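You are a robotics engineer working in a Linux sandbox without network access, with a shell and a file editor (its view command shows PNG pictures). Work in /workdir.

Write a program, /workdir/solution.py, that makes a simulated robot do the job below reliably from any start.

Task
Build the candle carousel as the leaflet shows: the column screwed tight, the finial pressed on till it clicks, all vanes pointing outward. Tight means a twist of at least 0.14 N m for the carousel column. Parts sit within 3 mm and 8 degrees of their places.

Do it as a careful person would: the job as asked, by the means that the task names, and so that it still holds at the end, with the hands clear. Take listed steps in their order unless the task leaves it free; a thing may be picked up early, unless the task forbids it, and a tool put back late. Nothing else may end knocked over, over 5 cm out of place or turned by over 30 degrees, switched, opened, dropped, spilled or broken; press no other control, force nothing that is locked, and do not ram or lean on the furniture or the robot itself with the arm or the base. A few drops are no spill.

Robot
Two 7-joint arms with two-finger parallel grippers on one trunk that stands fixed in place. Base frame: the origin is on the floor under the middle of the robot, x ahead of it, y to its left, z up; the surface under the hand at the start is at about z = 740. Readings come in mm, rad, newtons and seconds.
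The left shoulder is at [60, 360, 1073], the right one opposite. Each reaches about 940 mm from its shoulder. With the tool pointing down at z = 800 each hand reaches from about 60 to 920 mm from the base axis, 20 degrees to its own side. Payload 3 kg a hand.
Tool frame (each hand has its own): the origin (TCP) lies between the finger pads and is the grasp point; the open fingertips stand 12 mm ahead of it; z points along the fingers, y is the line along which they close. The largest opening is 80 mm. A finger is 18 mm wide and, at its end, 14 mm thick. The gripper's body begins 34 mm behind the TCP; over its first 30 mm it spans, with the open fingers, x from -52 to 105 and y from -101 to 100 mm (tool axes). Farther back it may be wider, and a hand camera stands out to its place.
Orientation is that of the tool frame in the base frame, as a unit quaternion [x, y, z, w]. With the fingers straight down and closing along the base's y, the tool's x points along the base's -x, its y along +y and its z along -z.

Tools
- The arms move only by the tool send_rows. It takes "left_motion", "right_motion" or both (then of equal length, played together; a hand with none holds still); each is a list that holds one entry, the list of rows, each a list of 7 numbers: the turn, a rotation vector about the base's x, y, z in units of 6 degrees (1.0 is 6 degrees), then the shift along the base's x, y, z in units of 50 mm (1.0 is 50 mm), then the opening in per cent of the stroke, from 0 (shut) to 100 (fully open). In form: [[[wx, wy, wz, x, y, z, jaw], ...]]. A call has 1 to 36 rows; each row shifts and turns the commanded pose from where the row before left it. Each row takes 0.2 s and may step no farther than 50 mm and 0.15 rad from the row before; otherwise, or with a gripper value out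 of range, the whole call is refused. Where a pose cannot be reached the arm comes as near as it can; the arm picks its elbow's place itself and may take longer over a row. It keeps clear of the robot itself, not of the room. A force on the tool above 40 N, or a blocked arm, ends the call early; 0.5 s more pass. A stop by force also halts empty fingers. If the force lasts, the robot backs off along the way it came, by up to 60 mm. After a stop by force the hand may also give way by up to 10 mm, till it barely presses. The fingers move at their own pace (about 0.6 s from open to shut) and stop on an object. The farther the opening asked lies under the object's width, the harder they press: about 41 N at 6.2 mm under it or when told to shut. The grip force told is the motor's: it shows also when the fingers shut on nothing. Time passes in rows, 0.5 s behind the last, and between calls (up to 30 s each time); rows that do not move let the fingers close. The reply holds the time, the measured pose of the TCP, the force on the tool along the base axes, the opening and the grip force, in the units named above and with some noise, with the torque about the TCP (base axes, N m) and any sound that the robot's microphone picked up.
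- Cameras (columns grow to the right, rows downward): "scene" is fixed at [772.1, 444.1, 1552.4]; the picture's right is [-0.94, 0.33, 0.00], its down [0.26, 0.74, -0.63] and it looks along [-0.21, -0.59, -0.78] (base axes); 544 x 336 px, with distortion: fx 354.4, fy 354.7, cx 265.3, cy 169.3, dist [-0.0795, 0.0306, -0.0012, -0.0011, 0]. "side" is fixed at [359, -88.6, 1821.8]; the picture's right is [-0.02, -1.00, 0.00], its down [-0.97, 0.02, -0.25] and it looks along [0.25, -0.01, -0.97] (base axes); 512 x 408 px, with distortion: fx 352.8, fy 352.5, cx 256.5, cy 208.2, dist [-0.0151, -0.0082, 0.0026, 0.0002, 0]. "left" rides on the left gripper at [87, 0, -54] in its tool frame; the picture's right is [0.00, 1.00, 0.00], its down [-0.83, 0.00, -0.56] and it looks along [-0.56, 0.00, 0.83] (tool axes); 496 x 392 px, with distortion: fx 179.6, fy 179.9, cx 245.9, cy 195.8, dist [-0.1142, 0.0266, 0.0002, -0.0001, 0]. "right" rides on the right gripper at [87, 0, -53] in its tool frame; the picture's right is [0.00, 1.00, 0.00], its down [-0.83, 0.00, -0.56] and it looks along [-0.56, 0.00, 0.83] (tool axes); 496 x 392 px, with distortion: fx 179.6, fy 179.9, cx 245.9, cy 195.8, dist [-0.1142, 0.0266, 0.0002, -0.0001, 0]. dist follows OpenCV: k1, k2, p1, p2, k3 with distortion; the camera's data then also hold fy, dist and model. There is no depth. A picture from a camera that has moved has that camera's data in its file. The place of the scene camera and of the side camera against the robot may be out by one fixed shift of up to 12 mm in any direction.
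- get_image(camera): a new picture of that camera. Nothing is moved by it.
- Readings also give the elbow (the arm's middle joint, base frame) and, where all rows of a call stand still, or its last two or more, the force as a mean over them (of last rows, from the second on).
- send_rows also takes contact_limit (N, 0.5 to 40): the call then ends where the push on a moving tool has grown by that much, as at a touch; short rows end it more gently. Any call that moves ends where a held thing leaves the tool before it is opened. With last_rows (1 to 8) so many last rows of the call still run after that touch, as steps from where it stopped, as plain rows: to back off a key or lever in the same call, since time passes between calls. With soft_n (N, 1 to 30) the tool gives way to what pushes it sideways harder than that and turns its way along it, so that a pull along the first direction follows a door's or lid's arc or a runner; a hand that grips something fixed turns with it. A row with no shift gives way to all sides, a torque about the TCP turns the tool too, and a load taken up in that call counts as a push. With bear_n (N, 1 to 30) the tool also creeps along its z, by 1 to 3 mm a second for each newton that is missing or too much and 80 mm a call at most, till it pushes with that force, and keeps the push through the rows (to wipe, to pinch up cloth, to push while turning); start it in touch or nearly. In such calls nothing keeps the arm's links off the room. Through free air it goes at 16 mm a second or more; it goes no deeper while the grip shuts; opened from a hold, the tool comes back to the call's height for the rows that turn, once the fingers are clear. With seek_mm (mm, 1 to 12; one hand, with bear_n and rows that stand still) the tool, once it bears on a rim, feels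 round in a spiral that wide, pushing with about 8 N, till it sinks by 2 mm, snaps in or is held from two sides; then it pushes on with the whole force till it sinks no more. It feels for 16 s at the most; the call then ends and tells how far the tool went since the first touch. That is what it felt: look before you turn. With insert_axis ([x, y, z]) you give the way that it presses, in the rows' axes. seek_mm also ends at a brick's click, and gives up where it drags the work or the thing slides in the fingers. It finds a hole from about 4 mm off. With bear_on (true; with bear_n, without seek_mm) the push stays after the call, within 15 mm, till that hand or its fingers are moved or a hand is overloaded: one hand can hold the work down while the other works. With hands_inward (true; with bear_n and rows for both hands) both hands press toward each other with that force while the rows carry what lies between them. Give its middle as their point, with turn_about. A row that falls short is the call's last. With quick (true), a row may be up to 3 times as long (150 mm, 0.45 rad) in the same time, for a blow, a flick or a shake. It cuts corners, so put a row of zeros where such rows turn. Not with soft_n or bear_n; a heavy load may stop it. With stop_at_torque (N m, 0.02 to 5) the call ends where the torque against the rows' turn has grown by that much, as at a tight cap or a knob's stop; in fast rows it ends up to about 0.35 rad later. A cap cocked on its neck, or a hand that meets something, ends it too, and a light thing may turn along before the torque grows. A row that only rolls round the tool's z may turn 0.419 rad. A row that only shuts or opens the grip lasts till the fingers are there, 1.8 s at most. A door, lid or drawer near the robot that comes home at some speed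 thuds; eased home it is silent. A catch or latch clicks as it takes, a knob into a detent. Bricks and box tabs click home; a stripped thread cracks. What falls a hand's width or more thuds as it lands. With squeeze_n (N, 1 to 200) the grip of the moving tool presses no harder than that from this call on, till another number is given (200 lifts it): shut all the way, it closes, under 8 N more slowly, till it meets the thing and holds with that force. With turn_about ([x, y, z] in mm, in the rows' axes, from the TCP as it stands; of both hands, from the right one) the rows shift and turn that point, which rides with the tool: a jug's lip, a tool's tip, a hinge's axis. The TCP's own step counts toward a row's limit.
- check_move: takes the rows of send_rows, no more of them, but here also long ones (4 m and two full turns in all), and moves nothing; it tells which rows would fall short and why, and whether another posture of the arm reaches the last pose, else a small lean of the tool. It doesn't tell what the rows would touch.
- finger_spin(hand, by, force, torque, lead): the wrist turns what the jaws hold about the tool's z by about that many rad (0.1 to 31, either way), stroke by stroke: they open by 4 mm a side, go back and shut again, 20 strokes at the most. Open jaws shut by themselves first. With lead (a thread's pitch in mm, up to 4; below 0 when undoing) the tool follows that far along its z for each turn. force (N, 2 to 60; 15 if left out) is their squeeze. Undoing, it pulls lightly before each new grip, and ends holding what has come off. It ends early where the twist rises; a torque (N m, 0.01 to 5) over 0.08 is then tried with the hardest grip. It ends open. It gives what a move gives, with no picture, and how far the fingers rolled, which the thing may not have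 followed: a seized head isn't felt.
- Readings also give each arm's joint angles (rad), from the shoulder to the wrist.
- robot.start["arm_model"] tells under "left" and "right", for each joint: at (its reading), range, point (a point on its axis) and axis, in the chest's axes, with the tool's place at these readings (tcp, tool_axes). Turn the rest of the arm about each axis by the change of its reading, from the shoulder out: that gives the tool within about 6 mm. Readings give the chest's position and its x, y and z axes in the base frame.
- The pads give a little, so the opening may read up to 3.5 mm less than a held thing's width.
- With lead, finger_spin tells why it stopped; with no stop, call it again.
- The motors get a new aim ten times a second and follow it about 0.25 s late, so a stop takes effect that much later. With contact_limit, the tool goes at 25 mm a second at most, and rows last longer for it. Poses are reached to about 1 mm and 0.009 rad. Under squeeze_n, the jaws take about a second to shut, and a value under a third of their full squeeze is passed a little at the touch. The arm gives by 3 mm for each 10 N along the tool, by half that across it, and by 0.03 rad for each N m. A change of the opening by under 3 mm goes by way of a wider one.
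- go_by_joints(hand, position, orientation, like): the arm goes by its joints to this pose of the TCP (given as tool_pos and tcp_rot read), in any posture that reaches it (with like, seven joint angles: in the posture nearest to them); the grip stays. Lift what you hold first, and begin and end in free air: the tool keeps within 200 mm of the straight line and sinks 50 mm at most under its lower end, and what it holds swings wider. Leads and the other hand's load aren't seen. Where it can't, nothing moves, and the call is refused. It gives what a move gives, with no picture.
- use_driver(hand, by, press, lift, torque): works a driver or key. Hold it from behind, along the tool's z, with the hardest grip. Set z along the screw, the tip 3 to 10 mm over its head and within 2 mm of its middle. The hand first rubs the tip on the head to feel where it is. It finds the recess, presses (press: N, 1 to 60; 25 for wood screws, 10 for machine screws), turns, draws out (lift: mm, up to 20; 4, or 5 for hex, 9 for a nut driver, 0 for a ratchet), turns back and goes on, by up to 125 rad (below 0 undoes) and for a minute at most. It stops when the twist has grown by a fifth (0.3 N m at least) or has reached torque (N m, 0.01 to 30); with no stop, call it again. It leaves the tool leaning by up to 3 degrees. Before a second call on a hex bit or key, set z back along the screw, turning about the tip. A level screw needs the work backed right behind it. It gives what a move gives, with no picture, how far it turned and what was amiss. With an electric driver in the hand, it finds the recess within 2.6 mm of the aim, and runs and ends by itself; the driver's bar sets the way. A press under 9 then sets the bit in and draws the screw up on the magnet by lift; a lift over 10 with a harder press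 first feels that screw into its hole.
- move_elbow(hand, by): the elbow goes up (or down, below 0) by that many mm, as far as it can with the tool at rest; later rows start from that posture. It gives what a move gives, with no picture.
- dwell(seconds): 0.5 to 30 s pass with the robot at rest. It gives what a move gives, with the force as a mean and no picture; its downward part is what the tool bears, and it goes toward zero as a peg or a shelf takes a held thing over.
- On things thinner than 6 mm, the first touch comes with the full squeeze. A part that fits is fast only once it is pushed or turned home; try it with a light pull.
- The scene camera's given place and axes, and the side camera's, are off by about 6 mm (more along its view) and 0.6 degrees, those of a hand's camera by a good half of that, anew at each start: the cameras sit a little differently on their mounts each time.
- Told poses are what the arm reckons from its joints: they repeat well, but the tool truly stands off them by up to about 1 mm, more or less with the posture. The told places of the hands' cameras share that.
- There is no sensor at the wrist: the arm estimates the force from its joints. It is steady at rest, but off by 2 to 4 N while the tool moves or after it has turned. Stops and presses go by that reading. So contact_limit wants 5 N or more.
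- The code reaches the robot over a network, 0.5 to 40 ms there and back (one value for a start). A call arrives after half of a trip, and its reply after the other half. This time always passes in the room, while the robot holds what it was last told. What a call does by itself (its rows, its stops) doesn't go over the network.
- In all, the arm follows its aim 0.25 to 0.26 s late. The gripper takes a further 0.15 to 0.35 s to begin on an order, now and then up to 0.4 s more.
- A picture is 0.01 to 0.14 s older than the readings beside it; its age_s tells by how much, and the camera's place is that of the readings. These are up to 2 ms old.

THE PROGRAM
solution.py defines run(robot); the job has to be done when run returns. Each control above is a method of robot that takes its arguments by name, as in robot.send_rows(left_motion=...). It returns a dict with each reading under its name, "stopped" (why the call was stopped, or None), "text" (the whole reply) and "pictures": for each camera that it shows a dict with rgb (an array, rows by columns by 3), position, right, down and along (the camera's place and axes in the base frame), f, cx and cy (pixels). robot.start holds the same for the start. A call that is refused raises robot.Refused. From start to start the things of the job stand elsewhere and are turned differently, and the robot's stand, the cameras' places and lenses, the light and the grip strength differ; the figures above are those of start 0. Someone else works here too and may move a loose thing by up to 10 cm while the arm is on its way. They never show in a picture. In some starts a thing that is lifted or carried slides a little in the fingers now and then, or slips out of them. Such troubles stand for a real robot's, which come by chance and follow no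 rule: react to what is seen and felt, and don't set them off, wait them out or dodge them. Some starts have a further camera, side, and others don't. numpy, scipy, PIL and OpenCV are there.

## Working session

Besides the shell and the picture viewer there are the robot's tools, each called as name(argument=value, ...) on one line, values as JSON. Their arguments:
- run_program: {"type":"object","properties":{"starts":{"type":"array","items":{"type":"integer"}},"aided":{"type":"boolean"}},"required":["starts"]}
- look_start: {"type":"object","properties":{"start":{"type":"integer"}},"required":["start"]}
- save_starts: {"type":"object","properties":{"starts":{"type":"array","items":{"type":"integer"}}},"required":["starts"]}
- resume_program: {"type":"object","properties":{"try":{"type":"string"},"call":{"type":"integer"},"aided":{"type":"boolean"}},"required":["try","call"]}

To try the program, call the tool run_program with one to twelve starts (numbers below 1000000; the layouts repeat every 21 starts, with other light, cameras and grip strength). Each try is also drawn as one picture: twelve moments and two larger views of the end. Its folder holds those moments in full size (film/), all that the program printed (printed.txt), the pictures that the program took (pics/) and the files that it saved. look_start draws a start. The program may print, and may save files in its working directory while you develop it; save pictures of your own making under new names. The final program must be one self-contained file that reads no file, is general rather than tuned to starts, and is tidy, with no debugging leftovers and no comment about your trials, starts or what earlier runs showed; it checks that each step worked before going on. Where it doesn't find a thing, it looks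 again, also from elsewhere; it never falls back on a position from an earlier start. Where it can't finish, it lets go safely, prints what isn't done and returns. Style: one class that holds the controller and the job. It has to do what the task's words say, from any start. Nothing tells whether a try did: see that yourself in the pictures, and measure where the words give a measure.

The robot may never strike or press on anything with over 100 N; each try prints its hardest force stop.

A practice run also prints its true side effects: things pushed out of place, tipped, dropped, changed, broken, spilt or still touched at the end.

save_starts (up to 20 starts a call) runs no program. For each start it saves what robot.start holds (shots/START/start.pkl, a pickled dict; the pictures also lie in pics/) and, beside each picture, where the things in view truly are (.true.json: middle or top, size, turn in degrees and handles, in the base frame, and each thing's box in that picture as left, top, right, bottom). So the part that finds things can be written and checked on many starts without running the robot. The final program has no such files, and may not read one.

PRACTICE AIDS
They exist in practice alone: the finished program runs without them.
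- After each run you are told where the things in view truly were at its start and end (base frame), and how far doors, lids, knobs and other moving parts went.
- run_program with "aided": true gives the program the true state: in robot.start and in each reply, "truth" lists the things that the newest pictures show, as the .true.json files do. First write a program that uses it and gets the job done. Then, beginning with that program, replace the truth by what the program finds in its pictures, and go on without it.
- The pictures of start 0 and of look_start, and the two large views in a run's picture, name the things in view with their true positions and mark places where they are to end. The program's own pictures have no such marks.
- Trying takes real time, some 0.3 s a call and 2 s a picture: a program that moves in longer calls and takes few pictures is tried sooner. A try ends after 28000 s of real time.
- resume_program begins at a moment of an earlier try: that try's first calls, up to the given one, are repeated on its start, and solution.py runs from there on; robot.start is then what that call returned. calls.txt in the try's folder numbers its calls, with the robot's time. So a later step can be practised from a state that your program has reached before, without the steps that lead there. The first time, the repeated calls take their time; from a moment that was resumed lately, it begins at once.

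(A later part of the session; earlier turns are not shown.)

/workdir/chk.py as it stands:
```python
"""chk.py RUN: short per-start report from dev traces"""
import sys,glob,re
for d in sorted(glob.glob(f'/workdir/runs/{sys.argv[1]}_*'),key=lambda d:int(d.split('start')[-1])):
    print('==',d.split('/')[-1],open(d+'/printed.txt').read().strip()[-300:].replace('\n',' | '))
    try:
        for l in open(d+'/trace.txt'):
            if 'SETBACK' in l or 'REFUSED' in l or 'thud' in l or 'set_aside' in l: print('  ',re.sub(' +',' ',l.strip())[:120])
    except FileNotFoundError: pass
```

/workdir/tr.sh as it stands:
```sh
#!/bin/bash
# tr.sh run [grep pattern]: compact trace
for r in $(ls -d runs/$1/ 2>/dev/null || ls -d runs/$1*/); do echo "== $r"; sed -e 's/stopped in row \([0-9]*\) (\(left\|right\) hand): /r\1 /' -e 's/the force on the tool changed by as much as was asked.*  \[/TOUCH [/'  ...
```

run_program(starts=[40,41,42,43,44,45,46,47,48,49,50,51], aided=true)

```text
start 40: the program ran to its end; ended at 1295 s after 966 calls; force stops 0; side effects: none; picture: runs/028_start40/film.png
truly, at the start (base frame, mm): carousel base middle [687.0, -150.0, 758.0], turned -90.0 degrees; tealight holder middle [493.0, -67.0, 746.0], turned 153.0 degrees; tall tealight middle [792.0, 18.0, 749.0], turned 53.0 degrees; tealight holder middle [798.0, 136.0, 746.0], turned 90.0 degrees; tall tealight middle [705.0, 15.0, 749.0], turned 52.0 degrees; tealight holder middle [514.0, -141.0, 746.0], turned 84.0 degrees; tall tealight middle [688.0, 122.0, 749.0], turned -139.0 degrees; vane hub middle [521.0, -274.0, 762.0], turned -14.0 degrees; blue vane middle [829.0, -154.0, 751.0], turned -119.0 degrees; blue vane middle [748.0, -329.0, 765.0],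 turned -92.0 degrees; blue vane middle [784.0, -536.0, 751.0], turned -31.0 degrees; blue vane middle [491.0, -390.0, 751.0], turned 176.0 degrees; blue vane middle [583.0, -532.0, 751.0], turned -179.0 degrees; blue vane middle [893.0, -492.0, 751.0], turned -79.0 degrees; carousel column middle [588.0, -395.0, 811.0], turned -21.0 degrees; red finial middle [604.0, -298.0, 758.0], turned 73.0 degrees
truly, at the end (base frame, mm): carousel base middle [688.0, -150.0, 758.0], turned -90.0 degrees; tealight holder middle [659.0, -100.0, 766.0], turned 156.0 degrees; tall tealight middle [660.0, -99.0, 772.0], turned 51.0 degrees; tealight holder middle [658.0, -200.0, 766.0], turned 50.0 degrees; tall tealight middle [746.0, -150.0, 772.0], turned 46.0 degrees; tealight holder middle [746.0, -150.0, 766.0], turned 86.0 degrees; tall tealight middle [659.0, -200.0, 772.0], turned -146.0 degrees; vane hub middle [687.0, -149.0, 903.0], turned 31.0 degrees; blue vane middle [688.0, -213.0, 902.0], turned -89.0 degrees; blue vane middle [632.0, -119.0, 901.0], turned 151.0 degrees; blue vane middle [742.0, -117.0, 902.0], turned 31.0 degrees; blue vane middle [633.0, -182.0, 901.0], turned -149.0 degrees; blue vane middle [742.0, -180.0, 902.0], turned -29.0 degrees; blue vane middle [687.0, -86.0, 901.0], turned 91.0 degrees; carousel column middle [688.0, -150.0, 835.0], turned -23.0 degrees; red finial middle [687.0, -149.0, 936.0], turned 140.0 degrees
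The carousel is built.

start 41: the program ran to its end; ended at 1112 s after 826 calls; force stops 0; side effects: none; picture: runs/028_start41/film.png
truly, at the start (base frame, mm): carousel base middle [634.0, -243.0, 758.0], turned -90.0 degrees; tealight holder middle [570.0, -73.0, 746.0], turned -82.0 degrees; tall tealight middle [454.0, -256.0, 749.0], turned 80.0 degrees; tealight holder middle [661.0, -96.0, 746.0], turned 169.0 degrees; tall tealight middle [756.0, 41.0, 749.0], turned 162.0 degrees; tealight holder middle [779.0, -109.0, 746.0], turned 20.0 degrees; tall tealight middle [573.0, -2.0, 749.0], turned -110.0 degrees; vane hub middle [590.0, -403.0, 762.0], turned -85.0 degrees; blue vane middle [433.0, -426.0, 751.0], turned 127.0 degrees; blue vane middle [722.0, -441.0, 765.0], turned -90.0 degrees; blue vane middle [546.0, -608.0, 751.0], turned -171.0 degrees; blue vane middle [663.0, -587.0, 767.0], turned 86.0 degrees; blue vane middle [789.0, -312.0, 751.0], turned -23.0 degrees; blue vane middle [855.0, -502.0, 751.0], turned 32.0 degrees; carousel column middle [366.0, -462.0, 811.0], turned -13.0 degrees; red finial middle [537.0, -485.0, 758.0], turned -124.0 degrees
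truly, at the end (base frame, mm): carousel base middle [635.0, -243.0, 758.0], turned -90.0 degrees; tealight holder middle [606.0, -193.0, 766.0], turned -80.0 degrees; tall tealight middle [694.0, -243.0, 772.0], turned 82.0 degrees; tealight holder middle [694.0, -243.0, 766.0], turned 171.0 degrees; tall tealight middle [608.0, -293.0, 772.0], turned -160.0 degrees; tealight holder middle [607.0, -293.0, 766.0], turned 36.0 degrees; tall tealight middle [607.0, -193.0, 772.0], turned -111.0 degrees; vane hub middle [635.0, -243.0, 903.0], turned -30.0 degrees; blue vane middle [635.0, -306.0, 902.0], turned -90.0 degrees; blue vane middle [580.0, -274.0, 902.0], turned -150.0 degrees; blue vane middle [689.0, -211.0, 902.0], turned 30.0 degrees; blue vane middle [580.0, -212.0, 901.0], turned 150.0 degrees; blue vane middle [689.0, -274.0, 902.0], turned -30.0 degrees; blue vane middle [635.0, -180.0, 901.0], turned 90.0 degrees; carousel column middle [635.0, -243.0, 835.0], turned -23.0 degrees; red finial middle [635.0, -243.0, 936.0], turned -61.0 degrees
The carousel is built.

start 42: the program ran to its end; ended at 1152 s after 871 calls; force stops 0; side effects: none; picture: runs/028_start42/film.png
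truly, at the start (base frame, mm): carousel base middle [587.0, -150.0, 758.0], turned -90.0 degrees; tealight holder middle [584.0, 177.0, 746.0], turned -104.0 degrees; tall tealight middle [466.0, 112.0, 749.0], turned -79.0 degrees; tealight holder middle [728.0, 150.0, 746.0], turned -91.0 degrees; tall tealight middle [447.0, -76.0, 749.0], turned -30.0 degrees; tealight holder middle [543.0, -10.0, 746.0], turned -67.0 degrees; tall tealight middle [371.0, -49.0, 749.0], turned -135.0 degrees; vane hub middle [535.0, -353.0, 762.0], turned -155.0 degrees; blue vane middle [644.0, -345.0, 765.0], turned -94.0 degrees; blue vane middle [715.0, -209.0, 751.0], turned 69.0 degrees; blue vane middle [688.0, 0.0, 751.0], turned -19.0 degrees; blue vane middle [658.0, -487.0, 769.0], turned 98.0 degrees; blue vane middle [435.0, -218.0, 751.0], turned 75.0 degrees; blue vane middle [793.0, -457.0, 751.0], turned -150.0 degrees; carousel column middle [489.0, -501.0, 811.0], turned -19.0 degrees; red finial middle [614.0, -530.0, 758.0], turned 167.0 degrees
truly, at the end (base frame, mm): carousel base middle [586.0, -151.0, 758.0], turned -91.0 degrees; tealight holder middle [558.0, -101.0, 766.0], turned -108.0 degrees; tall tealight middle [557.0, -201.0, 772.0], turned -78.0 degrees; tealight holder middle [557.0, -201.0, 766.0], turned -123.0 degrees; tall tealight middle [644.0, -152.0, 772.0], turned -28.0 degrees; tealight holder middle [645.0, -152.0, 766.0], turned -63.0 degrees; tall tealight middle [557.0, -101.0, 772.0], turned -139.0 degrees; vane hub middle [587.0, -151.0, 903.0], turned -90.0 degrees; blue vane middle [586.0, -214.0, 902.0], turned -90.0 degrees; blue vane middle [641.0, -183.0, 901.0], turned -30.0 degrees; blue vane middle [532.0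, -119.0, 902.0], turned 150.0 degrees; blue vane middle [588.0, -88.0, 902.0], turned 90.0 degrees; blue vane middle [532.0, -182.0, 902.0], turned -150.0 degrees; blue vane middle [641.0, -120.0, 902.0], turned 30.0 degrees; carousel column middle [586.0, -151.0, 835.0], turned -17.0 degrees; red finial middle [587.0, -151.0, 936.0], turned -135.0 degrees
The carousel is built.

start 43: the program ran to its end; ended at 1178 s after 891 calls; force stops 0; side effects: none; picture: runs/028_start43/film.png
truly, at the start (base frame, mm): carousel base middle [637.0, -150.0, 758.0], turned -90.0 degrees; tealight holder middle [598.0, 0.0, 746.0], turned -124.0 degrees; tall tealight middle [552.0, 130.0, 749.0], turned 86.0 degrees; tealight holder middle [472.0, 63.0, 746.0], turned 93.0 degrees; tall tealight middle [759.0, 16.0, 749.0], turned -71.0 degrees; tealight holder middle [687.0, 88.0, 746.0], turned -15.0 degrees; tall tealight middle [758.0, 158.0, 749.0], turned -46.0 degrees; vane hub middle [398.0, -229.0, 762.0], turned -73.0 degrees; blue vane middle [774.0, -543.0, 751.0], turned 40.0 degrees; blue vane middle [771.0, -257.0, 751.0], turned 178.0 degrees; blue vane middle [774.0, -192.0, 751.0], turned 39.0 degrees; blue vane middle [664.0, -546.0, 751.0], turned 113.0 degrees; blue vane middle [536.0, -304.0, 751.0], turned 150.0 degrees; blue vane middle [610.0, -430.0, 751.0], turned 106.0 degrees; carousel column middle [485.0, -523.0, 811.0], turned -116.0 degrees; red finial middle [597.0, -581.0, 758.0], turned -80.0 degrees
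truly, at the end (base frame, mm): carousel base middle [636.0, -149.0, 758.0], turned -93.0 degrees; tealight holder middle [694.0, -151.0, 766.0], turned -123.0 degrees; tall tealight middle [609.0, -97.0, 772.0], turned 76.0 degrees; tealight holder middle [605.0, -198.0, 766.0], turned 92.0 degrees; tall tealight middle [694.0, -151.0, 772.0], turned -68.0 degrees; tealight holder middle [609.0, -97.0, 766.0], turned -27.0 degrees; tall tealight middle [605.0, -198.0, 772.0], turned -53.0 degrees; vane hub middle [636.0, -149.0, 903.0], turned -32.0 degrees; blue vane middle [582.0, -116.0, 902.0], turned 148.0 degrees; blue vane middle [633.0, -212.0, 902.0], turned -92.0 degrees; blue vane middle [692.0, -120.0, 902.0], turned 28.0 degrees; blue vane middle [639.0, -86.0, 902.0], turned 88.0 degrees; blue vane middle [580.0, -179.0, 902.0], turned -152.0 degrees; blue vane middle [689.0, -183.0, 902.0], turned -32.0 degrees; carousel column middle [636.0, -149.0, 835.0], turned -126.0 degrees; red finial middle [636.0, -149.0, 936.0], turned -25.0 degrees
The carousel is built.

start 44: the program ran to its end; ended at 1059 s after 802 calls; force stops 0; side effects: none; picture: runs/028_start44/film.png
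truly, at the start (base frame, mm): carousel base middle [654.0, -204.0, 758.0], turned -87.0 degrees; tealight holder middle [580.0, -21.0, 746.0], turned 99.0 degrees; tall tealight middle [822.0, -115.0, 749.0], turned -91.0 degrees; tealight holder middle [809.0, -276.0, 746.0], turned -69.0 degrees; tall tealight middle [728.0, 141.0, 749.0], turned 107.0 degrees; tealight holder middle [491.0, 71.0, 746.0], turned -58.0 degrees; tall tealight middle [736.0, -47.0, 749.0], turned -56.0 degrees; vane hub middle [540.0, -434.0, 762.0], turned -75.0 degrees; blue vane middle [559.0, -531.0, 751.0], turned -2.0 degrees; blue vane middle [482.0, -265.0, 751.0], turned -148.0 degrees; blue vane middle [816.0, -382.0, 765.0], turned -90.0 degrees; blue vane middle [832.0, -617.0, 751.0], turned -69.0 degrees; blue vane middle [900.0, -456.0, 751.0], turned -12.0 degrees; blue vane middle [671.0, -514.0, 751.0], turned 80.0 degrees; carousel column middle [457.0, -524.0, 811.0], turned 99.0 degrees; red finial middle [660.0, -360.0, 758.0], turned -66.0 degrees
truly, at the end (base frame, mm): carousel base middle [654.0, -204.0, 758.0], turned -88.0 degrees; tealight holder middle [623.0, -154.0, 766.0], turned 94.0 degrees; tall tealight middle [622.0, -154.0, 772.0], turned -138.0 degrees; tealight holder middle [712.0, -202.0, 766.0], turned -66.0 degrees; tall tealight middle [627.0, -256.0, 772.0], turned -102.0 degrees; tealight holder middle [627.0, -255.0, 766.0], turned -68.0 degrees; tall tealight middle [712.0, -202.0, 772.0], turned -53.0 degrees; vane hub middle [653.0, -204.0, 903.0], turned -28.0 degrees; blue vane middle [651.0, -141.0, 902.0], turned 92.0 degrees; blue vane middle [656.0, -267.0, 902.0], turned -88.0 degrees; blue vane middle [600.0,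 -238.0, 902.0], turned -148.0 degrees; blue vane middle [598.0, -175.0, 902.0], turned 152.0 degrees; blue vane middle [709.0, -233.0, 902.0], turned -28.0 degrees; blue vane middle [707.0, -170.0, 902.0], turned 32.0 degrees; carousel column middle [654.0, -204.0, 835.0], turned 109.0 degrees; red finial middle [653.0, -204.0, 936.0], turned -27.0 degrees
The carousel is built.

start 45: the program ran to its end; ended at 1242 s after 993 calls; force stops 0; side effects: none; picture: runs/028_start45/film.png
truly, at the start (base frame, mm): carousel base middle [587.0, -150.0, 758.0], turned -90.0 degrees; tealight holder middle [405.0, 118.0, 746.0], turned 131.0 degrees; tall tealight middle [393.0, -193.0, 749.0], turned 59.0 degrees; tealight holder middle [597.0, 212.0, 746.0], turned -84.0 degrees; tall tealight middle [627.0, 105.0, 749.0], turned 101.0 degrees; tealight holder middle [698.0, 26.0, 746.0], turned 141.0 degrees; tall tealight middle [737.0, -103.0, 749.0], turned -139.0 degrees; vane hub middle [428.0, -282.0, 762.0], turned -89.0 degrees; blue vane middle [646.0, -327.0, 765.0], turned -91.0 degrees; blue vane middle [696.0, -328.0, 765.0], turned -91.0 degrees; blue vane middle [600.0, 38.0, 751.0], turned 16.0 degrees; blue vane middle [594.0, -527.0, 751.0], turned 35.0 degrees; blue vane middle [837.0, -419.0, 751.0], turned 90.0 degrees; blue vane middle [430.0, -487.0, 751.0], turned 1.0 degrees; carousel column middle [387.0, -370.0, 811.0], turned -129.0 degrees; red finial middle [494.0, -383.0, 758.0], turned -100.0 degrees
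truly, at the end (base frame, mm): carousel base middle [588.0, -151.0, 758.0], turned -95.0 degrees; tealight holder middle [564.0, -99.0, 766.0], turned 122.0 degrees; tall tealight middle [554.0, -198.0, 772.0], turned 60.0 degrees; tealight holder middle [554.0, -199.0, 766.0], turned -81.0 degrees; tall tealight middle [564.0, -99.0, 772.0], turned 105.0 degrees; tealight holder middle [645.0, -156.0, 766.0], turned 129.0 degrees; tall tealight middle [645.0, -157.0, 772.0], turned -152.0 degrees; vane hub middle [588.0, -151.0, 903.0], turned -36.0 degrees; blue vane middle [639.0, -188.0, 902.0], turned -36.0 degrees; blue vane middle [530.0, -177.0, 902.0], turned -156.0 degrees; blue vane middle [581.0, -214.0, 902.0], turned -96.0 degrees; blue vane middle [537.0, -114.0, 902.0], turned 144.0 degrees; blue vane middle [645.0, -125.0, 902.0], turned 24.0 degrees; blue vane middle [594.0, -88.0, 902.0], turned 84.0 degrees; carousel column middle [588.0, -151.0, 835.0], turned -135.0 degrees; red finial middle [588.0, -151.0, 936.0], turned -34.0 degrees
The carousel is built.

start 46: the program ran to its end; ended at 1297 s after 1015 calls; force stops 0; side effects: none; picture: runs/028_start46/film.png
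truly, at the start (base frame, mm): carousel base middle [687.0, -200.0, 758.0], turned -90.0 degrees; tealight holder middle [528.0, -136.0, 746.0], turned 155.0 degrees; tall tealight middle [818.0, -116.0, 749.0], turned -19.0 degrees; tealight holder middle [494.0, -228.0, 746.0], turned 31.0 degrees; tall tealight middle [716.0, -32.0, 749.0], turned 9.0 degrees; tealight holder middle [597.0, 35.0, 746.0], turned -138.0 degrees; tall tealight middle [737.0, 98.0, 749.0], turned -97.0 degrees; vane hub middle [627.0, -365.0, 762.0], turned -89.0 degrees; blue vane middle [804.0, -635.0, 751.0], turned -102.0 degrees; blue vane middle [828.0, -336.0, 751.0], turned -32.0 degrees; blue vane middle [928.0, -472.0, 751.0], turned -22.0 degrees; blue vane middle [429.0, -525.0, 751.0], turned 146.0 degrees; blue vane middle [536.0, -666.0, 751.0], turned -179.0 degrees; blue vane middle [814.0, -499.0, 765.0], turned -88.0 degrees; carousel column middle [533.0, -347.0, 811.0], turned -30.0 degrees; red finial middle [472.0, -366.0, 758.0], turned -54.0 degrees
truly, at the end (base frame, mm): carousel base middle [687.0, -198.0, 758.0], turned -95.0 degrees; tealight holder middle [745.0, -203.0, 766.0], turned 148.0 degrees; tall tealight middle [745.0, -203.0, 772.0], turned -31.0 degrees; tealight holder middle [662.0, -146.0, 766.0], turned 33.0 degrees; tall tealight middle [662.0, -146.0, 772.0], turned 13.0 degrees; tealight holder middle [654.0, -246.0, 766.0], turned -145.0 degrees; tall tealight middle [655.0, -246.0, 772.0], turned -59.0 degrees; vane hub middle [686.0, -197.0, 903.0], turned -34.0 degrees; blue vane middle [743.0, -170.0, 902.0], turned 26.0 degrees; blue vane middle [681.0, -260.0, 902.0], turned -94.0 degrees; blue vane middle [634.0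, -162.0, 901.0], turned 146.0 degrees; blue vane middle [738.0, -233.0, 902.0], turned -34.0 degrees; blue vane middle [691.0, -135.0, 902.0], turned 86.0 degrees; blue vane middle [629.0, -224.0, 902.0], turned -154.0 degrees; carousel column middle [687.0, -198.0, 835.0], turned -36.0 degrees; red finial middle [686.0, -197.0, 936.0], turned 13.0 degrees
The carousel is built.

start 47: the program ran to its end; ended at 1177 s after 881 calls; force stops 0; side effects: none; picture: runs/028_start47/film.png
truly, at the start (base frame, mm): carousel base middle [640.0, -269.0, 758.0], turned -91.0 degrees; tealight holder middle [783.0, -128.0, 746.0], turned 114.0 degrees; tall tealight middle [766.0, 22.0, 749.0], turned -90.0 degrees; tealight holder middle [629.0, -63.0, 746.0], turned -68.0 degrees; tall tealight middle [442.0, -227.0, 749.0], turned -108.0 degrees; tealight holder middle [710.0, -96.0, 746.0], turned 172.0 degrees; tall tealight middle [607.0, 55.0, 749.0], turned 47.0 degrees; vane hub middle [520.0, -88.0, 762.0], turned 153.0 degrees; blue vane middle [524.0, -495.0, 751.0], turned 57.0 degrees; blue vane middle [873.0, -587.0, 751.0], turned -134.0 degrees; blue vane middle [776.0, -335.0, 751.0], turned 57.0 degrees; blue vane middle [644.0, -504.0, 766.0], turned -38.0 degrees; blue vane middle [569.0, -609.0, 751.0], turned -170.0 degrees; blue vane middle [662.0, -643.0, 751.0], turned 136.0 degrees; carousel column middle [543.0, -677.0, 811.0], turned -109.0 degrees; red finial middle [531.0, -391.0, 758.0], turned -9.0 degrees
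truly, at the end (base frame, mm): carousel base middle [638.0, -268.0, 758.0], turned -92.0 degrees; tealight holder middle [610.0, -218.0, 766.0], turned 119.0 degrees; tall tealight middle [610.0, -219.0, 772.0], turned -103.0 degrees; tealight holder middle [607.0, -318.0, 766.0], turned -68.0 degrees; tall tealight middle [696.0, -270.0, 772.0], turned -111.0 degrees; tealight holder middle [696.0, -271.0, 766.0], turned 171.0 degrees; tall tealight middle [606.0, -318.0, 772.0], turned 39.0 degrees; vane hub middle [638.0, -268.0, 903.0], turned -152.0 degrees; blue vane middle [582.0, -298.0, 902.0], turned -152.0 degrees; blue vane middle [584.0, -235.0, 901.0], turned 148.0 degrees; blue vane middle [636.0, -331.0, 902.0], turned -92.0 degrees; blue vane middle [640.0, -205.0, 901.0], turned 88.0 degrees; blue vane middle [691.0, -301.0, 902.0], turned -32.0 degrees; blue vane middle [693.0, -238.0, 902.0], turned 28.0 degrees; carousel column middle [638.0, -268.0, 835.0], turned -117.0 degrees; red finial middle [638.0, -268.0, 936.0], turned 45.0 degrees
The carousel is built.

start 48: the program ran to its end; ended at 1390 s after 1059 calls; force stops 0; side effects: none; picture: runs/028_start48/film.png
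truly, at the start (base frame, mm): carousel base middle [575.0, -138.0, 758.0], turned 175.0 degrees; tealight holder middle [582.0, 124.0, 746.0], turned -128.0 degrees; tall tealight middle [743.0, 212.0, 749.0], turned 127.0 degrees; tealight holder middle [485.0, 17.0, 746.0], turned -165.0 degrees; tall tealight middle [749.0, 20.0, 749.0], turned 76.0 degrees; tealight holder middle [601.0, 23.0, 746.0], turned -80.0 degrees; tall tealight middle [580.0, 203.0, 749.0], turned -2.0 degrees; vane hub middle [488.0, -298.0, 762.0], turned -2.0 degrees; blue vane middle [716.0, -523.0, 761.0], turned 97.0 degrees; blue vane middle [720.0, -246.0, 751.0], turned 142.0 degrees; blue vane middle [767.0, -69.0, 751.0], turned -74.0 degrees; blue vane middle [554.0, -416.0, 751.0], turned 152.0 degrees; blue vane middle [779.0, -431.0, 758.0], turned 160.0 degrees; blue vane middle [567.0, -618.0, 751.0], turned 179.0 degrees; carousel column middle [623.0, -542.0, 811.0], turned -123.0 degrees; red finial middle [562.0, -490.0, 758.0], turned -160.0 degrees
truly, at the end (base frame, mm): carousel base middle [575.0, -138.0, 758.0], turned 172.0 degrees; tealight holder middle [567.0, -196.0, 766.0], turned -130.0 degrees; tall tealight middle [529.0, -104.0, 772.0], turned 116.0 degrees; tealight holder middle [529.0, -103.0, 766.0], turned -169.0 degrees; tall tealight middle [629.0, -117.0, 772.0], turned 82.0 degrees; tealight holder middle [629.0, -117.0, 766.0], turned -77.0 degrees; tall tealight middle [567.0, -196.0, 772.0], turned 0.0 degrees; vane hub middle [575.0, -138.0, 903.0], turned 53.0 degrees; blue vane middle [613.0, -88.0, 902.0], turned 53.0 degrees; blue vane middle [537.0, -189.0, 902.0], turned -127.0 degrees; blue vane middle [638.0, -146.0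, 902.0], turned -7.0 degrees; blue vane middle [600.0, -196.0, 902.0], turned -67.0 degrees; blue vane middle [512.0, -131.0, 902.0], turned 173.0 degrees; blue vane middle [550.0, -80.0, 902.0], turned 113.0 degrees; carousel column middle [575.0, -138.0, 835.0], turned -126.0 degrees; red finial middle [575.0, -138.0, 936.0], turned -100.0 degrees
The carousel is built.

start 49: the program ran to its end; ended at 1107 s after 828 calls; force stops 0; side effects: none; picture: runs/028_start49/film.png
truly, at the start (base frame, mm): carousel base middle [632.0, -201.0, 758.0], turned -96.0 degrees; tealight holder middle [777.0, -40.0, 746.0], turned 8.0 degrees; tall tealight middle [497.0, -28.0, 749.0], turned 85.0 degrees; tealight holder middle [390.0, -99.0, 746.0], turned 127.0 degrees; tall tealight middle [629.0, 85.0, 749.0], turned 74.0 degrees; tealight holder middle [735.0, 54.0, 746.0], turned 2.0 degrees; tall tealight middle [781.0, -189.0, 749.0], turned -34.0 degrees; vane hub middle [571.0, -428.0, 762.0], turned -88.0 degrees; blue vane middle [682.0, -698.0, 751.0], turned -27.0 degrees; blue vane middle [713.0, -458.0, 765.0], turned -94.0 degrees; blue vane middle [442.0, -254.0, 751.0], turned 103.0 degrees; blue vane middle [738.0, -384.0, 749.0], turned 168.0 degrees; blue vane middle [366.0, -377.0, 751.0], turned 130.0 degrees; blue vane middle [869.0, -537.0, 751.0], turned 39.0 degrees; carousel column middle [361.0, -468.0, 811.0], turned 141.0 degrees; red finial middle [605.0, -569.0, 758.0], turned -96.0 degrees
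truly, at the end (base frame, mm): carousel base middle [632.0, -202.0, 758.0], turned -97.0 degrees; tealight holder middle [689.0, -209.0, 766.0], turned 12.0 degrees; tall tealight middle [610.0, -150.0, 772.0], turned 93.0 degrees; tealight holder middle [609.0, -149.0, 766.0], turned 127.0 degrees; tall tealight middle [597.0, -250.0, 772.0], turned 82.0 degrees; tealight holder middle [597.0, -249.0, 766.0], turned -34.0 degrees; tall tealight middle [689.0, -210.0, 772.0], turned -30.0 degrees; vane hub middle [632.0, -202.0, 903.0], turned -36.0 degrees; blue vane middle [581.0, -165.0, 902.0], turned 144.0 degrees; blue vane middle [625.0, -265.0, 902.0], turned -96.0 degrees; blue vane middle [574.0, -227.0, 902.0], turned -156.0 degrees; blue vane middle [690.0, -177.0, 902.0], turned 24.0 degrees; blue vane middle [682.0, -240.0, 902.0], turned -36.0 degrees; blue vane middle [639.0, -139.0, 902.0], turned 84.0 degrees; carousel column middle [632.0, -202.0, 835.0], turned 134.0 degrees; red finial middle [632.0, -202.0, 936.0], turned -42.0 degrees
The carousel is built.

start 50: the program ran to its end; ended at 1609 s after 1194 calls; force stops 0; side effects: none; picture: runs/028_start50/film.png
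truly, at the start (base frame, mm): carousel base middle [774.0, -52.0, 758.0], turned 176.0 degrees; tealight holder middle [530.0, 15.0, 746.0], turned 20.0 degrees; tall tealight middle [636.0, 45.0, 749.0], turned -180.0 degrees; tealight holder middle [830.0, 92.0, 746.0], turned -179.0 degrees; tall tealight middle [529.0, 191.0, 749.0], turned -67.0 degrees; tealight holder middle [506.0, -130.0, 746.0], turned -111.0 degrees; tall tealight middle [688.0, 192.0, 749.0], turned 147.0 degrees; vane hub middle [619.0, -285.0, 762.0], turned -87.0 degrees; blue vane middle [624.0, -399.0, 751.0], turned -138.0 degrees; blue vane middle [653.0, -166.0, 751.0], turned -95.0 degrees; blue vane middle [697.0, -585.0, 751.0], turned 66.0 degrees; blue vane middle [925.0, -497.0, 751.0], turned -52.0 degrees; blue vane middle [813.0, -475.0, 757.0], turned 46.0 degrees; blue vane middle [629.0, -565.0, 751.0], turned -92.0 degrees; carousel column middle [430.0, -222.0, 811.0], turned -171.0 degrees; red finial middle [499.0, -364.0, 758.0], turned -176.0 degrees
truly, at the end (base frame, mm): carousel base middle [773.0, -52.0, 758.0], turned 168.0 degrees; tealight holder middle [730.0, -13.0, 766.0], turned 15.0 degrees; tall tealight middle [828.0, -34.0, 772.0], turned -152.0 degrees; tealight holder middle [828.0, -34.0, 766.0], turned 180.0 degrees; tall tealight middle [761.0, -108.0, 772.0], turned -74.0 degrees; tealight holder middle [761.0, -108.0, 766.0], turned -120.0 degrees; tall tealight middle [730.0, -12.0, 772.0], turned 131.0 degrees; vane hub middle [772.0, -52.0, 903.0], turned -11.0 degrees; blue vane middle [731.0, -99.0, 902.0], turned -131.0 degrees; blue vane middle [793.0, -112.0, 902.0], turned -71.0 degrees; blue vane middle [814.0, -5.0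, 902.0], turned 49.0 degrees; blue vane middle [752.0, 8.0, 902.0], turned 109.0 degrees; blue vane middle [711.0, -40.0, 901.0], turned 169.0 degrees; blue vane middle [834.0, -64.0, 902.0], turned -11.0 degrees; carousel column middle [773.0, -52.0, 835.0], turned 176.0 degrees; red finial middle [772.0, -52.0, 936.0], turned -115.0 degrees
The carousel is built.

start 51: the program ran to its end; ended at 1148 s after 885 calls; force stops 0; side effects: none; picture: runs/028_start51/film.png
truly, at the start (base frame, mm): carousel base middle [587.0, -150.0, 758.0], turned -90.0 degrees; tealight holder middle [516.0, 151.0, 746.0], turned 170.0 degrees; tall tealight middle [725.0, 16.0, 749.0], turned -137.0 degrees; tealight holder middle [396.0, -148.0, 746.0], turned -141.0 degrees; tall tealight middle [551.0, -12.0, 749.0], turned 133.0 degrees; tealight holder middle [479.0, -13.0, 746.0], turned 161.0 degrees; tall tealight middle [634.0, -4.0, 749.0], turned 5.0 degrees; vane hub middle [392.0, -381.0, 762.0], turned -130.0 degrees; blue vane middle [394.0, -242.0, 751.0], turned -176.0 degrees; blue vane middle [604.0, -286.0, 751.0], turned 169.0 degrees; blue vane middle [530.0, -407.0, 751.0], turned -50.0 degrees; blue vane middle [538.0, -532.0, 751.0], turned -171.0 degrees; blue vane middle [628.0, -551.0, 751.0], turned 132.0 degrees; blue vane middle [832.0, -459.0, 751.0], turned -12.0 degrees; carousel column middle [440.0, -521.0, 811.0], turned -28.0 degrees; red finial middle [716.0, -177.0, 758.0], turned 107.0 degrees
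truly, at the end (base frame, mm): carousel base middle [586.0, -149.0, 758.0], turned -90.0 degrees; tealight holder middle [557.0, -201.0, 766.0], turned 163.0 degrees; tall tealight middle [558.0, -201.0, 772.0], turned -138.0 degrees; tealight holder middle [557.0, -100.0, 766.0], turned -147.0 degrees; tall tealight middle [646.0, -150.0, 772.0], turned 129.0 degrees; tealight holder middle [645.0, -149.0, 766.0], turned 158.0 degrees; tall tealight middle [557.0, -101.0, 772.0], turned -4.0 degrees; vane hub middle [587.0, -150.0, 903.0], turned -90.0 degrees; blue vane middle [641.0, -118.0, 902.0], turned 30.0 degrees; blue vane middle [587.0, -213.0, 902.0], turned -90.0 degrees; blue vane middle [532.0, -182.0, 902.0], turned -150.0 degrees; blue vane middle [641.0, -181.0, 902.0], turned -30.0 degrees; blue vane middle [586.0, -87.0, 902.0], turned 90.0 degrees; blue vane middle [532.0, -119.0, 902.0], turned 150.0 degrees; carousel column middle [586.0, -149.0, 835.0], turned -27.0 degrees; red finial middle [587.0, -150.0, 936.0], turned 162.0 degrees
The carousel is built.
```

```bash
cd /workdir && python3 chk.py 028
```

```text
== 028_start40 The carousel is built.
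   16 21 set_aside vane[ 829 -155 751]
   32 65 set_aside vane[ 748 -330 765]
   711 924 set_aside vane[ 893 -493 751]
   730 961 SETBACK a vane had to be laid elsewhere first
   807 1064 set_aside vane[529 191 751]
   822 1093 SETBACK a vane had to be laid elsewhere first
   880 1167 SETBACK the vane has slid too far in the fingers
== 028_start41 The carousel is built.
   16 21 set_aside vane[ 788 -312 751]
   96 152 SETBACK the holder isn't where it was
   214 293 set_aside column[ 366 -462 799]
   229 321 SETBACK a column had to be laid elsewhere first
== 028_start42 The carousel is built.
   17 22 set_aside vane[687 0 751]
   36 70 set_aside vane[ 715 -209 751]
   52 101 set_aside vane[ 644 -345 765]
== 028_start43 The carousel is built.
   16 22 set_aside vane[ 773 -193 751]
   32 64 set_aside vane[ 770 -258 751]
   48 96 set_aside vane[ 610 -431 751]
== 028_start44 The carousel is built.
   16 21 set_aside vane[ 482 -265 751]
== 028_start45 The carousel is built.
   24 58 set_aside vane[ 646 -326 765]
   40 85 set_aside vane[601 38 751]
   300 346 SETBACK the tealight doesn't go into its place
== 028_start46 The carousel is built.
   16 21 set_aside vane[ 827 -336 751]
   25 52 SETBACK the grip on the vane is 0 mm wide
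   31 60 set_aside vane[ 851 -338 751]
   404 502 SETBACK the column doesn't get tight
   546 654 SETBACK the vane isn't where it was
   569 683 SETBACK the vane is caught
   590 711 SETBACK the vane is caught
   923 1156 set_aside vane[ 928 -471 751]
   940 1196 SETBACK a vane had to be laid elsewhere first
== 028_start47 The carousel is built.
   20 46 set_aside vane[ 777 -334 751]
   36 77 set_aside vane[ 645 -503 765]
   784 1042 set_aside vane[ 874 -586 751]
   801 1076 SETBACK a vane had to be laid elsewhere first
== 028_start48 The carousel is built.
   21 59 set_aside vane[766 -69 751]
   150 216 SETBACK the tealight isn't where it was
   446 565 SETBACK the fingers don't get round the vane
   475 598 SETBACK the fingers don't get round the vane
   506 635 SETBACK the fingers don't get round the vane
   555 717 SETBACK the fingers don't get round the vane
   958 1241 set_aside vane[ 780 -435 757]
   979 1277 SETBACK a vane had to be laid elsewhere first
== 028_start49 The carousel is built.
   20 55 set_aside vane[ 738 -383 749]
   33 78 SETBACK the grip on the vane is 0 mm wide
   40 89 set_aside vane[ 726 -374 751]
   223 320 set_aside column[ 361 -467 799]
   237 348 SETBACK a column had to be laid elsewhere first
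== 028_start50 The carousel is built.
   20 54 set_aside vane[ 653 -166 751]
   178 272 SETBACK the tealight isn't where it was
   753 938 SETBACK the vane doesn't go into its place
   902 1132 set_aside vane[ 924 -498 751]
   915 1160 ! go_by_joints stopped (right hand): the held thing left the tool; the commanded pose is now the measured thud 
   915 1160 SETBACK the vane slipped out
   928 1189 set_aside vane[ 813 -476 756]
   941 1212 SETBACK the grip on the vane is 0 mm wide
   948 1222 set_aside vane[ 919 -451 751]
   965 1265 SETBACK a vane had to be laid elsewhere first
   1049 1382 set_aside vane[ 844 -495 756]
   1063 1405 SETBACK the grip on the vane is 0 mm wide
   1070 1414 set_aside vane[ 849 -498 749]
   1081 1432 SETBACK the grip on the vane is 0 mm wide
   1088 1443 set_aside vane[ 874 -487 751]
   1105 1476 SETBACK a vane had to be laid elsewhere first
== 028_start51 The carousel is built.
   17 24 set_aside vane[ 605 -287 751]
   33 67 set_aside vane[ 395 -242 751]
   787 999 set_aside vane[ 832 -459 751]
   804 1033 SETBACK a vane had to be laid elsewhere first
```

View /workdir/runs/028_start50/film.png

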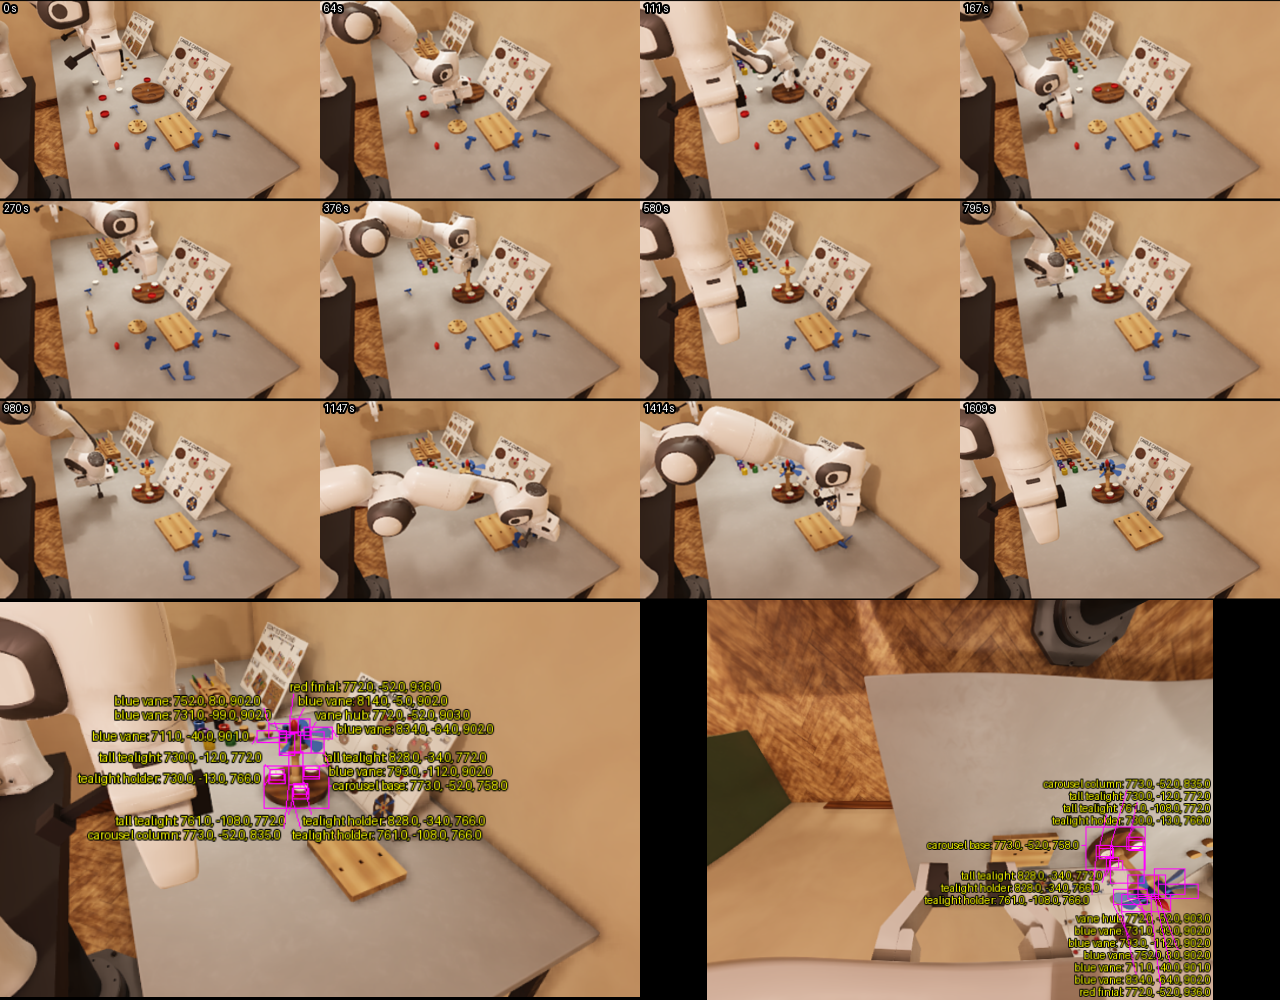

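```bash
cd /workdir && ./tr.sh 028_start46 . 170 | awk '($1>=16 && $1<=50) || ($1>=290 && $1<=435)' | grep -v "settled"
```

```text
  16 21 locate base 3 0.91/0.93 moved [-0.3 -0.4 -0. ] err [-0.1 -0.5 0.1] tilt 0/0
  16 21 vane[927 -471 751] 0.80 vane[827 -336 751] 0.74 vane[536 -665 751] 0.72 vane[814 -499 765] 0.87 vane[430 -525 751] 0.78 vane[803 -635 751] 0.74
  16 21 make_room
  16 21 set_aside vane[827 -336 751]
  16 21 take right vane[827 -336 751] (array([25., -12., 9.]), 66, 79)3.7
  19 41 locate vane 1 0.74/0.74 moved [0.4 -0.7 -0. ] err [-0.4 -0.6 -0.3] tilt 90/90
  23 45 locate vane 2 0.78/0.83 moved [0.2 0.1 -0.1] err [-0.3 -0.5 -0.5] tilt 90/90
  25 52 SETBACK the grip on the vane is 0 mm wide
  27 54 make_room
  27 54 search vane[828 -336 751]
  31 60 -> vane[851 -338 751] 2 0.77 err [-0.7 0.6 -0.3] tilt 90/90
  31 60 set_aside vane[851 -338 751]
  31 60 take right vane[851 -338 751] (array([39., -9., 20.]), 10, 23)5.0
  34 72 locate vane 1 0.84/0.84 moved [0.3 -0.6 -0.1] err [-0.4 0. -0.4] tilt 90/90
  38 77 locate vane 2 0.75/0.65 moved [0.5 -0.3 -0.3] err [0.1 -0.3 -0.8] tilt 90/90
  41 82 put_down right
  48 98 mount holder
  48 98 take right holder[528 -136 746] ('top', 0.0, 1, 0)1.1
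 291 393 ! send_rows r9 the torque grew by the amount asked; the commanded pose is [686.5 -199.4 878.4] F [0.2, -0.7, 0.1]
 291 393 rolled 4.5 z 878.4 -0.3 F 0.1 tz -0.37 [(758.0, -90.0), (838.0, 107.0)]
 295 397 locate base 1 0.82/0.82 moved [-0.1 -0.3 -0. ] err [0.1 -0.2 -0.9] tilt 1/0
 303 407 ! send_rows r9 the torque grew by the amount asked; the commanded pose is [686.4 -199.4 876.8] F [0.8, 1.6, -0.6]
 303 407 rolled 4.6 z 876.8 -0.5 F -0.6 tz -0.36 [(758.0, -89.0), (837.0, -6.0)]
 307 410 locate base 1 0.81/0.81 moved [-0.6 0.2 0. ] err [-0.5 -0.1 -0.9] tilt 1/0
 312 417 ! send_rows r12 the torque grew by the amount asked; the commanded pose is [687.1 -199.3 876.7] F [-0.7, -1.4, -3.5]
 312 417 rolled 4.5 z 876.7 -1.1 F -3.5 tz -0.62 [(758.0, -90.0), (837.0, -162.0)]
 316 421 locate base 1 0.77/0.77 moved [0.4 0.6 0. ] err [-1.1 -0.4 -0.9] tilt 1/0
 326 432 ! send_rows r12 the torque grew by the amount asked; the commanded pose is [687.2 -198.7 875.7] F [-2.8, -1.2, -1.7]
 326 432 rolled 4.4 z 875.7 -0.9 F -1.7 tz -0.36 [(758.0, -91.0), (836.0, 56.0)]
 330 436 locate base 1 0.84/0.84 moved [0.4 0.5 0. ] err [-0.7 0.1 -0.9] tilt 1/0
 336 443 ! send_rows r9 the torque grew by the amount asked; the commanded pose is [686.5 -199.3 875.1] F [-2.9, -0.2, -3.0]
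 336 443 rolled 2.1 z 875.1 -1.0 F -3.0 tz -0.35 [(758.0, -90.0), (836.0, -55.0)]
 340 447 locate base 1 0.79/0.79 moved [-0.5 -1.1 0. ] err [-1.2 -1. -0.8] tilt 1/0
 348 454 rolled 0.3 z 876.2 -0.2 F 8.2 tz -0.05 [(758.0, -90.0), (836.0, -73.0)]
 349 454 locate base 1 0.79/0.79 moved [0.2 0.8 -0. ] err [-1. -0.2 -0.8] tilt 1/0
 350 456 rolled 0.3 z 876.1 -0.1 F 7.2 tz 0.09 [(758.0, -90.0), (836.0, -90.0)]
 351 456 locate base 1 0.83/0.83 moved [0.3 -0.1 -0. ] err [-0.7 -0.3 -0.9] tilt 1/0
 352 457 rolled 0.3 z 875.9 -0.2 F 8.2 tz -0.01 [(758.0, -90.0), (836.0, -108.0)]
 353 457 locate base 1 0.86/0.86 moved [0.1 0. -0.1] err [-0.5 -0.2 -0.9] tilt 1/0
 354 459 rolled 0.3 z 875.7 -0.2 F 8.1 tz -0.09 [(758.0, -90.0), (836.0, -125.0)]
 355 459 locate base 1 0.93/0.93 moved [0.3 0.1 -0.1] err [-0.2 -0.1 -1. ] tilt 1/0
 356 460 rolled 0.3 z 875.6 -0.1 F 5.8 tz -0.20 [(758.0, -90.0), (835.0, -142.0)]
 357 460 locate base 1 0.93/0.93 moved [0.3 0.1 -0. ] err [0.1 0. -1.1] tilt 1/0
 358 462 rolled 0.3 z 875.5 -0.1 F 6.5 tz -0.14 [(758.0, -90.0), (835.0, -159.0)]
 359 462 locate base 1 0.91/0.91 moved [0. 0.3 -0. ] err [0.1 0.3 -1.1] tilt 1/0
 360 464 rolled 0.3 z 875.4 -0.1 F 6.6 tz -0.48 [(758.0, -90.0), (835.0, -176.0)]
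 361 464 locate base 1 0.88/0.88 moved [0.3 -0.2 0. ] err [0.5 0.1 -1.1] tilt 1/0
 362 465 rolled 0.3 z 875.2 -0.2 F 4.8 tz -0.40 [(758.0, -90.0), (835.0, 167.0)]
 363 465 locate base 1 0.83/0.83 moved [0.2 -0.1 0. ] err [0.7 -0.1 -1.1] tilt 1/0
 364 467 rolled 0.3 z 875.0 -0.2 F 1.9 tz -0.65 [(758.0, -90.0), (835.0, 149.0)]
 365 467 locate base 1 0.85/0.85 moved [0.1 -0.3 0. ] err [0.8 -0.3 -1. ] tilt 1/0
 366 468 rolled 0.3 z 874.9 -0.1 F 1.9 tz -0.74 [(758.0, -90.0), (835.0, 132.0)]
 367 468 locate base 1 0.87/0.87 moved [0. -0.2 0.1] err [0.8 -0.5 -1. ] tilt 1/0
 368 470 rolled 0.3 z 874.7 -0.2 F 4.0 tz -1.05 [(758.0, -90.0), (835.0, 115.0)]
 369 470 locate base 1 0.88/0.88 moved [-0.2 -0.2 0. ] err [0.6 -0.7 -1. ] tilt 1/0
 370 472 rolled 0.3 z 874.6 -0.1 F 1.5 tz -1.11 [(758.0, -90.0), (835.0, 97.0)]
 371 472 locate base 1 0.86/0.86 moved [0.2 -0.2 0.1] err [0.8 -0.9 -0.9] tilt 1/0
 372 473 rolled 0.3 z 874.4 -0.2 F 1.4 tz -1.22 [(758.0, -90.0), (835.0, 80.0)]
 373 473 locate base 1 0.82/0.82 moved [-0.1 -0.1 0.1] err [0.7 -1. -0.8] tilt 1/0
 374 475 rolled 0.3 z 874.4 +0.0 F 0.3 tz -1.43 [(758.0, -90.0), (835.0, 63.0)]
 375 475 locate base 1 0.71/0.71 moved [0.3 -0.6 0. ] err [1. -1.6 -0.8] tilt 1/0
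 376 476 rolled 0.3 z 874.3 -0.1 F 0.0 tz -1.57 [(758.0, -90.0), (835.0, 46.0)]
 377 476 locate base 1 0.67/0.67 moved [-0.4 -0.2 0. ] err [0.6 -1.8 -0.8] tilt 1/0
 378 478 rolled 0.3 z 874.2 -0.1 F -2.5 tz -1.50 [(758.0, -90.0), (835.0, 28.0)]
 379 478 locate base 1 0.73/0.73 moved [-0.3 0.4 0.1] err [0.3 -1.5 -0.7] tilt 1/0
 383 484 locate base 1 0.75/0.75 moved [-0.9 1.7 -0.1] err [-0.6 0.2 -0.8] tilt 1/0
 387 488 rolled 0.3 z 875.8 -0.2 F 7.5 tz 0.06 [(758.0, -90.0), (835.0, 11.0)]
 388 488 locate base 1 0.83/0.83 moved [-0.5 -0.3 -0. ] err [-0.1 -0.1 -0.8] tilt 1/0
 389 490 rolled 0.3 z 875.8 +0.0 F 8.3 tz 0.11 [(758.0, -90.0), (835.0, -6.0)]
 390 490 locate base 1 0.88/0.88 moved [0.3 0.1 -0. ] err [0.2 0.1 -0.8] tilt 1/0
 391 492 rolled 0.3 z 875.6 -0.2 F 7.2 tz -0.22 [(758.0, -90.0), (835.0, -23.0)]
 392 492 locate base 1 0.93/0.93 moved [0.2 0. -0.1] err [0.4 0.1 -0.9] tilt 1/0
 393 493 rolled 0.3 z 874.6 -1.0 F 6.5 tz -0.35 [(758.0, -90.0), (835.0, -29.0)]
 394 493 locate base 1 0.92/0.92 moved [0.3 0.4 -0.1] err [0.7 0.5 -1. ] tilt 1/0
 395 495 rolled 0.3 z 873.8 -0.8 F 4.5 tz -0.78 [(758.0, -90.0), (835.0, -32.0)]
 396 495 locate base 1 0.91/0.91 moved [0.2 -0.1 -0. ] err [0.9 0.3 -1. ] tilt 1/0
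 397 496 rolled 0.3 z 872.9 -0.9 F 3.6 tz -0.62 [(758.0, -92.0), (835.0, -33.0)]
 398 496 locate base 1 0.92/0.92 moved [0.8 0.9 -0. ] err [0.7 0.3 -1. ] tilt 1/0
 402 501 locate base 1 0.79/0.79 moved [-1.4 -0.4 -0. ] err [-0.7 -0.1 -1. ] tilt 1/0
 404 502 SETBACK the column doesn't get tight
 406 505 mount hub
 406 505 regrip column[687 -199 822]
 406 505 take right column[687 -199 822] ('top', 0.0, 1, 0)1.1
 409 509 locate column 1 0.75/0.75 moved [1. 1.4 0.6] err [1. 0.6 -0.9] tilt 1/0
 413 513 locate column 2 0.78/0.77 moved [-1.6 -0.3 -3.6] err [-0.6 0.3 -4.5] tilt 1/0
 415 514 locate column 3 0.80/0.78 moved [0.2 -0. 0.2] err [-0.4 0.3 -4.3] tilt 1/0
 416 516 screw right column
 419 520 rolled 0.3 z 870.6 -1.8 F 5.7 tz -0.26 [(758.0, -92.0), (835.0, -34.0)]
 420 520 locate base 1 0.77/0.77 moved [0.1 -0.1 -0. ] err [-0.6 -0.2 -1. ] tilt 1/0
 421 521 rolled 0.3 z 870.5 -0.1 F 6.2 tz -0.31 [(758.0, -92.0), (835.0, -34.0)]
 422 521 locate base 1 0.85/0.85 moved [0.2 0.2 -0. ] err [-0.4 -0. -1. ] tilt 1/0
 423 523 rolled 0.3 z 870.5 +0.0 F 4.3 tz -0.17 [(758.0, -92.0), (835.0, -34.0)]
 424 523 locate base 1 0.91/0.91 moved [0.1 0.2 -0. ] err [-0.3 0.2 -1.1] tilt 1/0
 425 524 rolled 0.3 z 870.5 +0.0 F 5.3 tz -0.49 [(758.0, -92.0), (835.0, -34.0)]
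 426 524 locate base 1 0.96/0.96 moved [0.2 -0.1 -0. ] err [-0.1 0.1 -1.1] tilt 1/0
 427 526 rolled 0.3 z 870.5 +0.0 F 6.6 tz -0.27 [(758.0, -92.0), (835.0, -34.0)]
 428 526 locate base 1 0.93/0.93 moved [0.4 0.1 0. ] err [0.3 0.2 -1. ] tilt 1/0
 429 528 rolled 0.3 z 870.5 +0.0 F 5.4 tz -0.60 [(758.0, -92.0), (835.0, -34.0)]
 430 528 locate base 1 0.93/0.93 moved [0.1 0.2 0. ] err [0.4 0.4 -1. ] tilt 1/0
 431 529 rolled 0.3 z 870.6 +0.1 F 3.8 tz -0.29 [(758.0, -92.0), (835.0, -34.0)]
 432 529 locate base 1 0.89/0.89 moved [0.6 0.3 0. ] err [1. 0.7 -1. ] tilt 1/0
 433 531 rolled 0.3 z 870.5 -0.1 F 4.3 tz -0.59 [(758.0, -93.0), (835.0, -35.0)]
 434 531 locate base 1 0.86/0.86 moved [0.2 0.1 0. ] err [1.2 -0.2 -1. ] tilt 1/0
 435 533 rolled 0.3 z 870.5 +0.0 F 3.5 tz -0.97 [(758.0, -93.0), (835.0, -35.0)]
```

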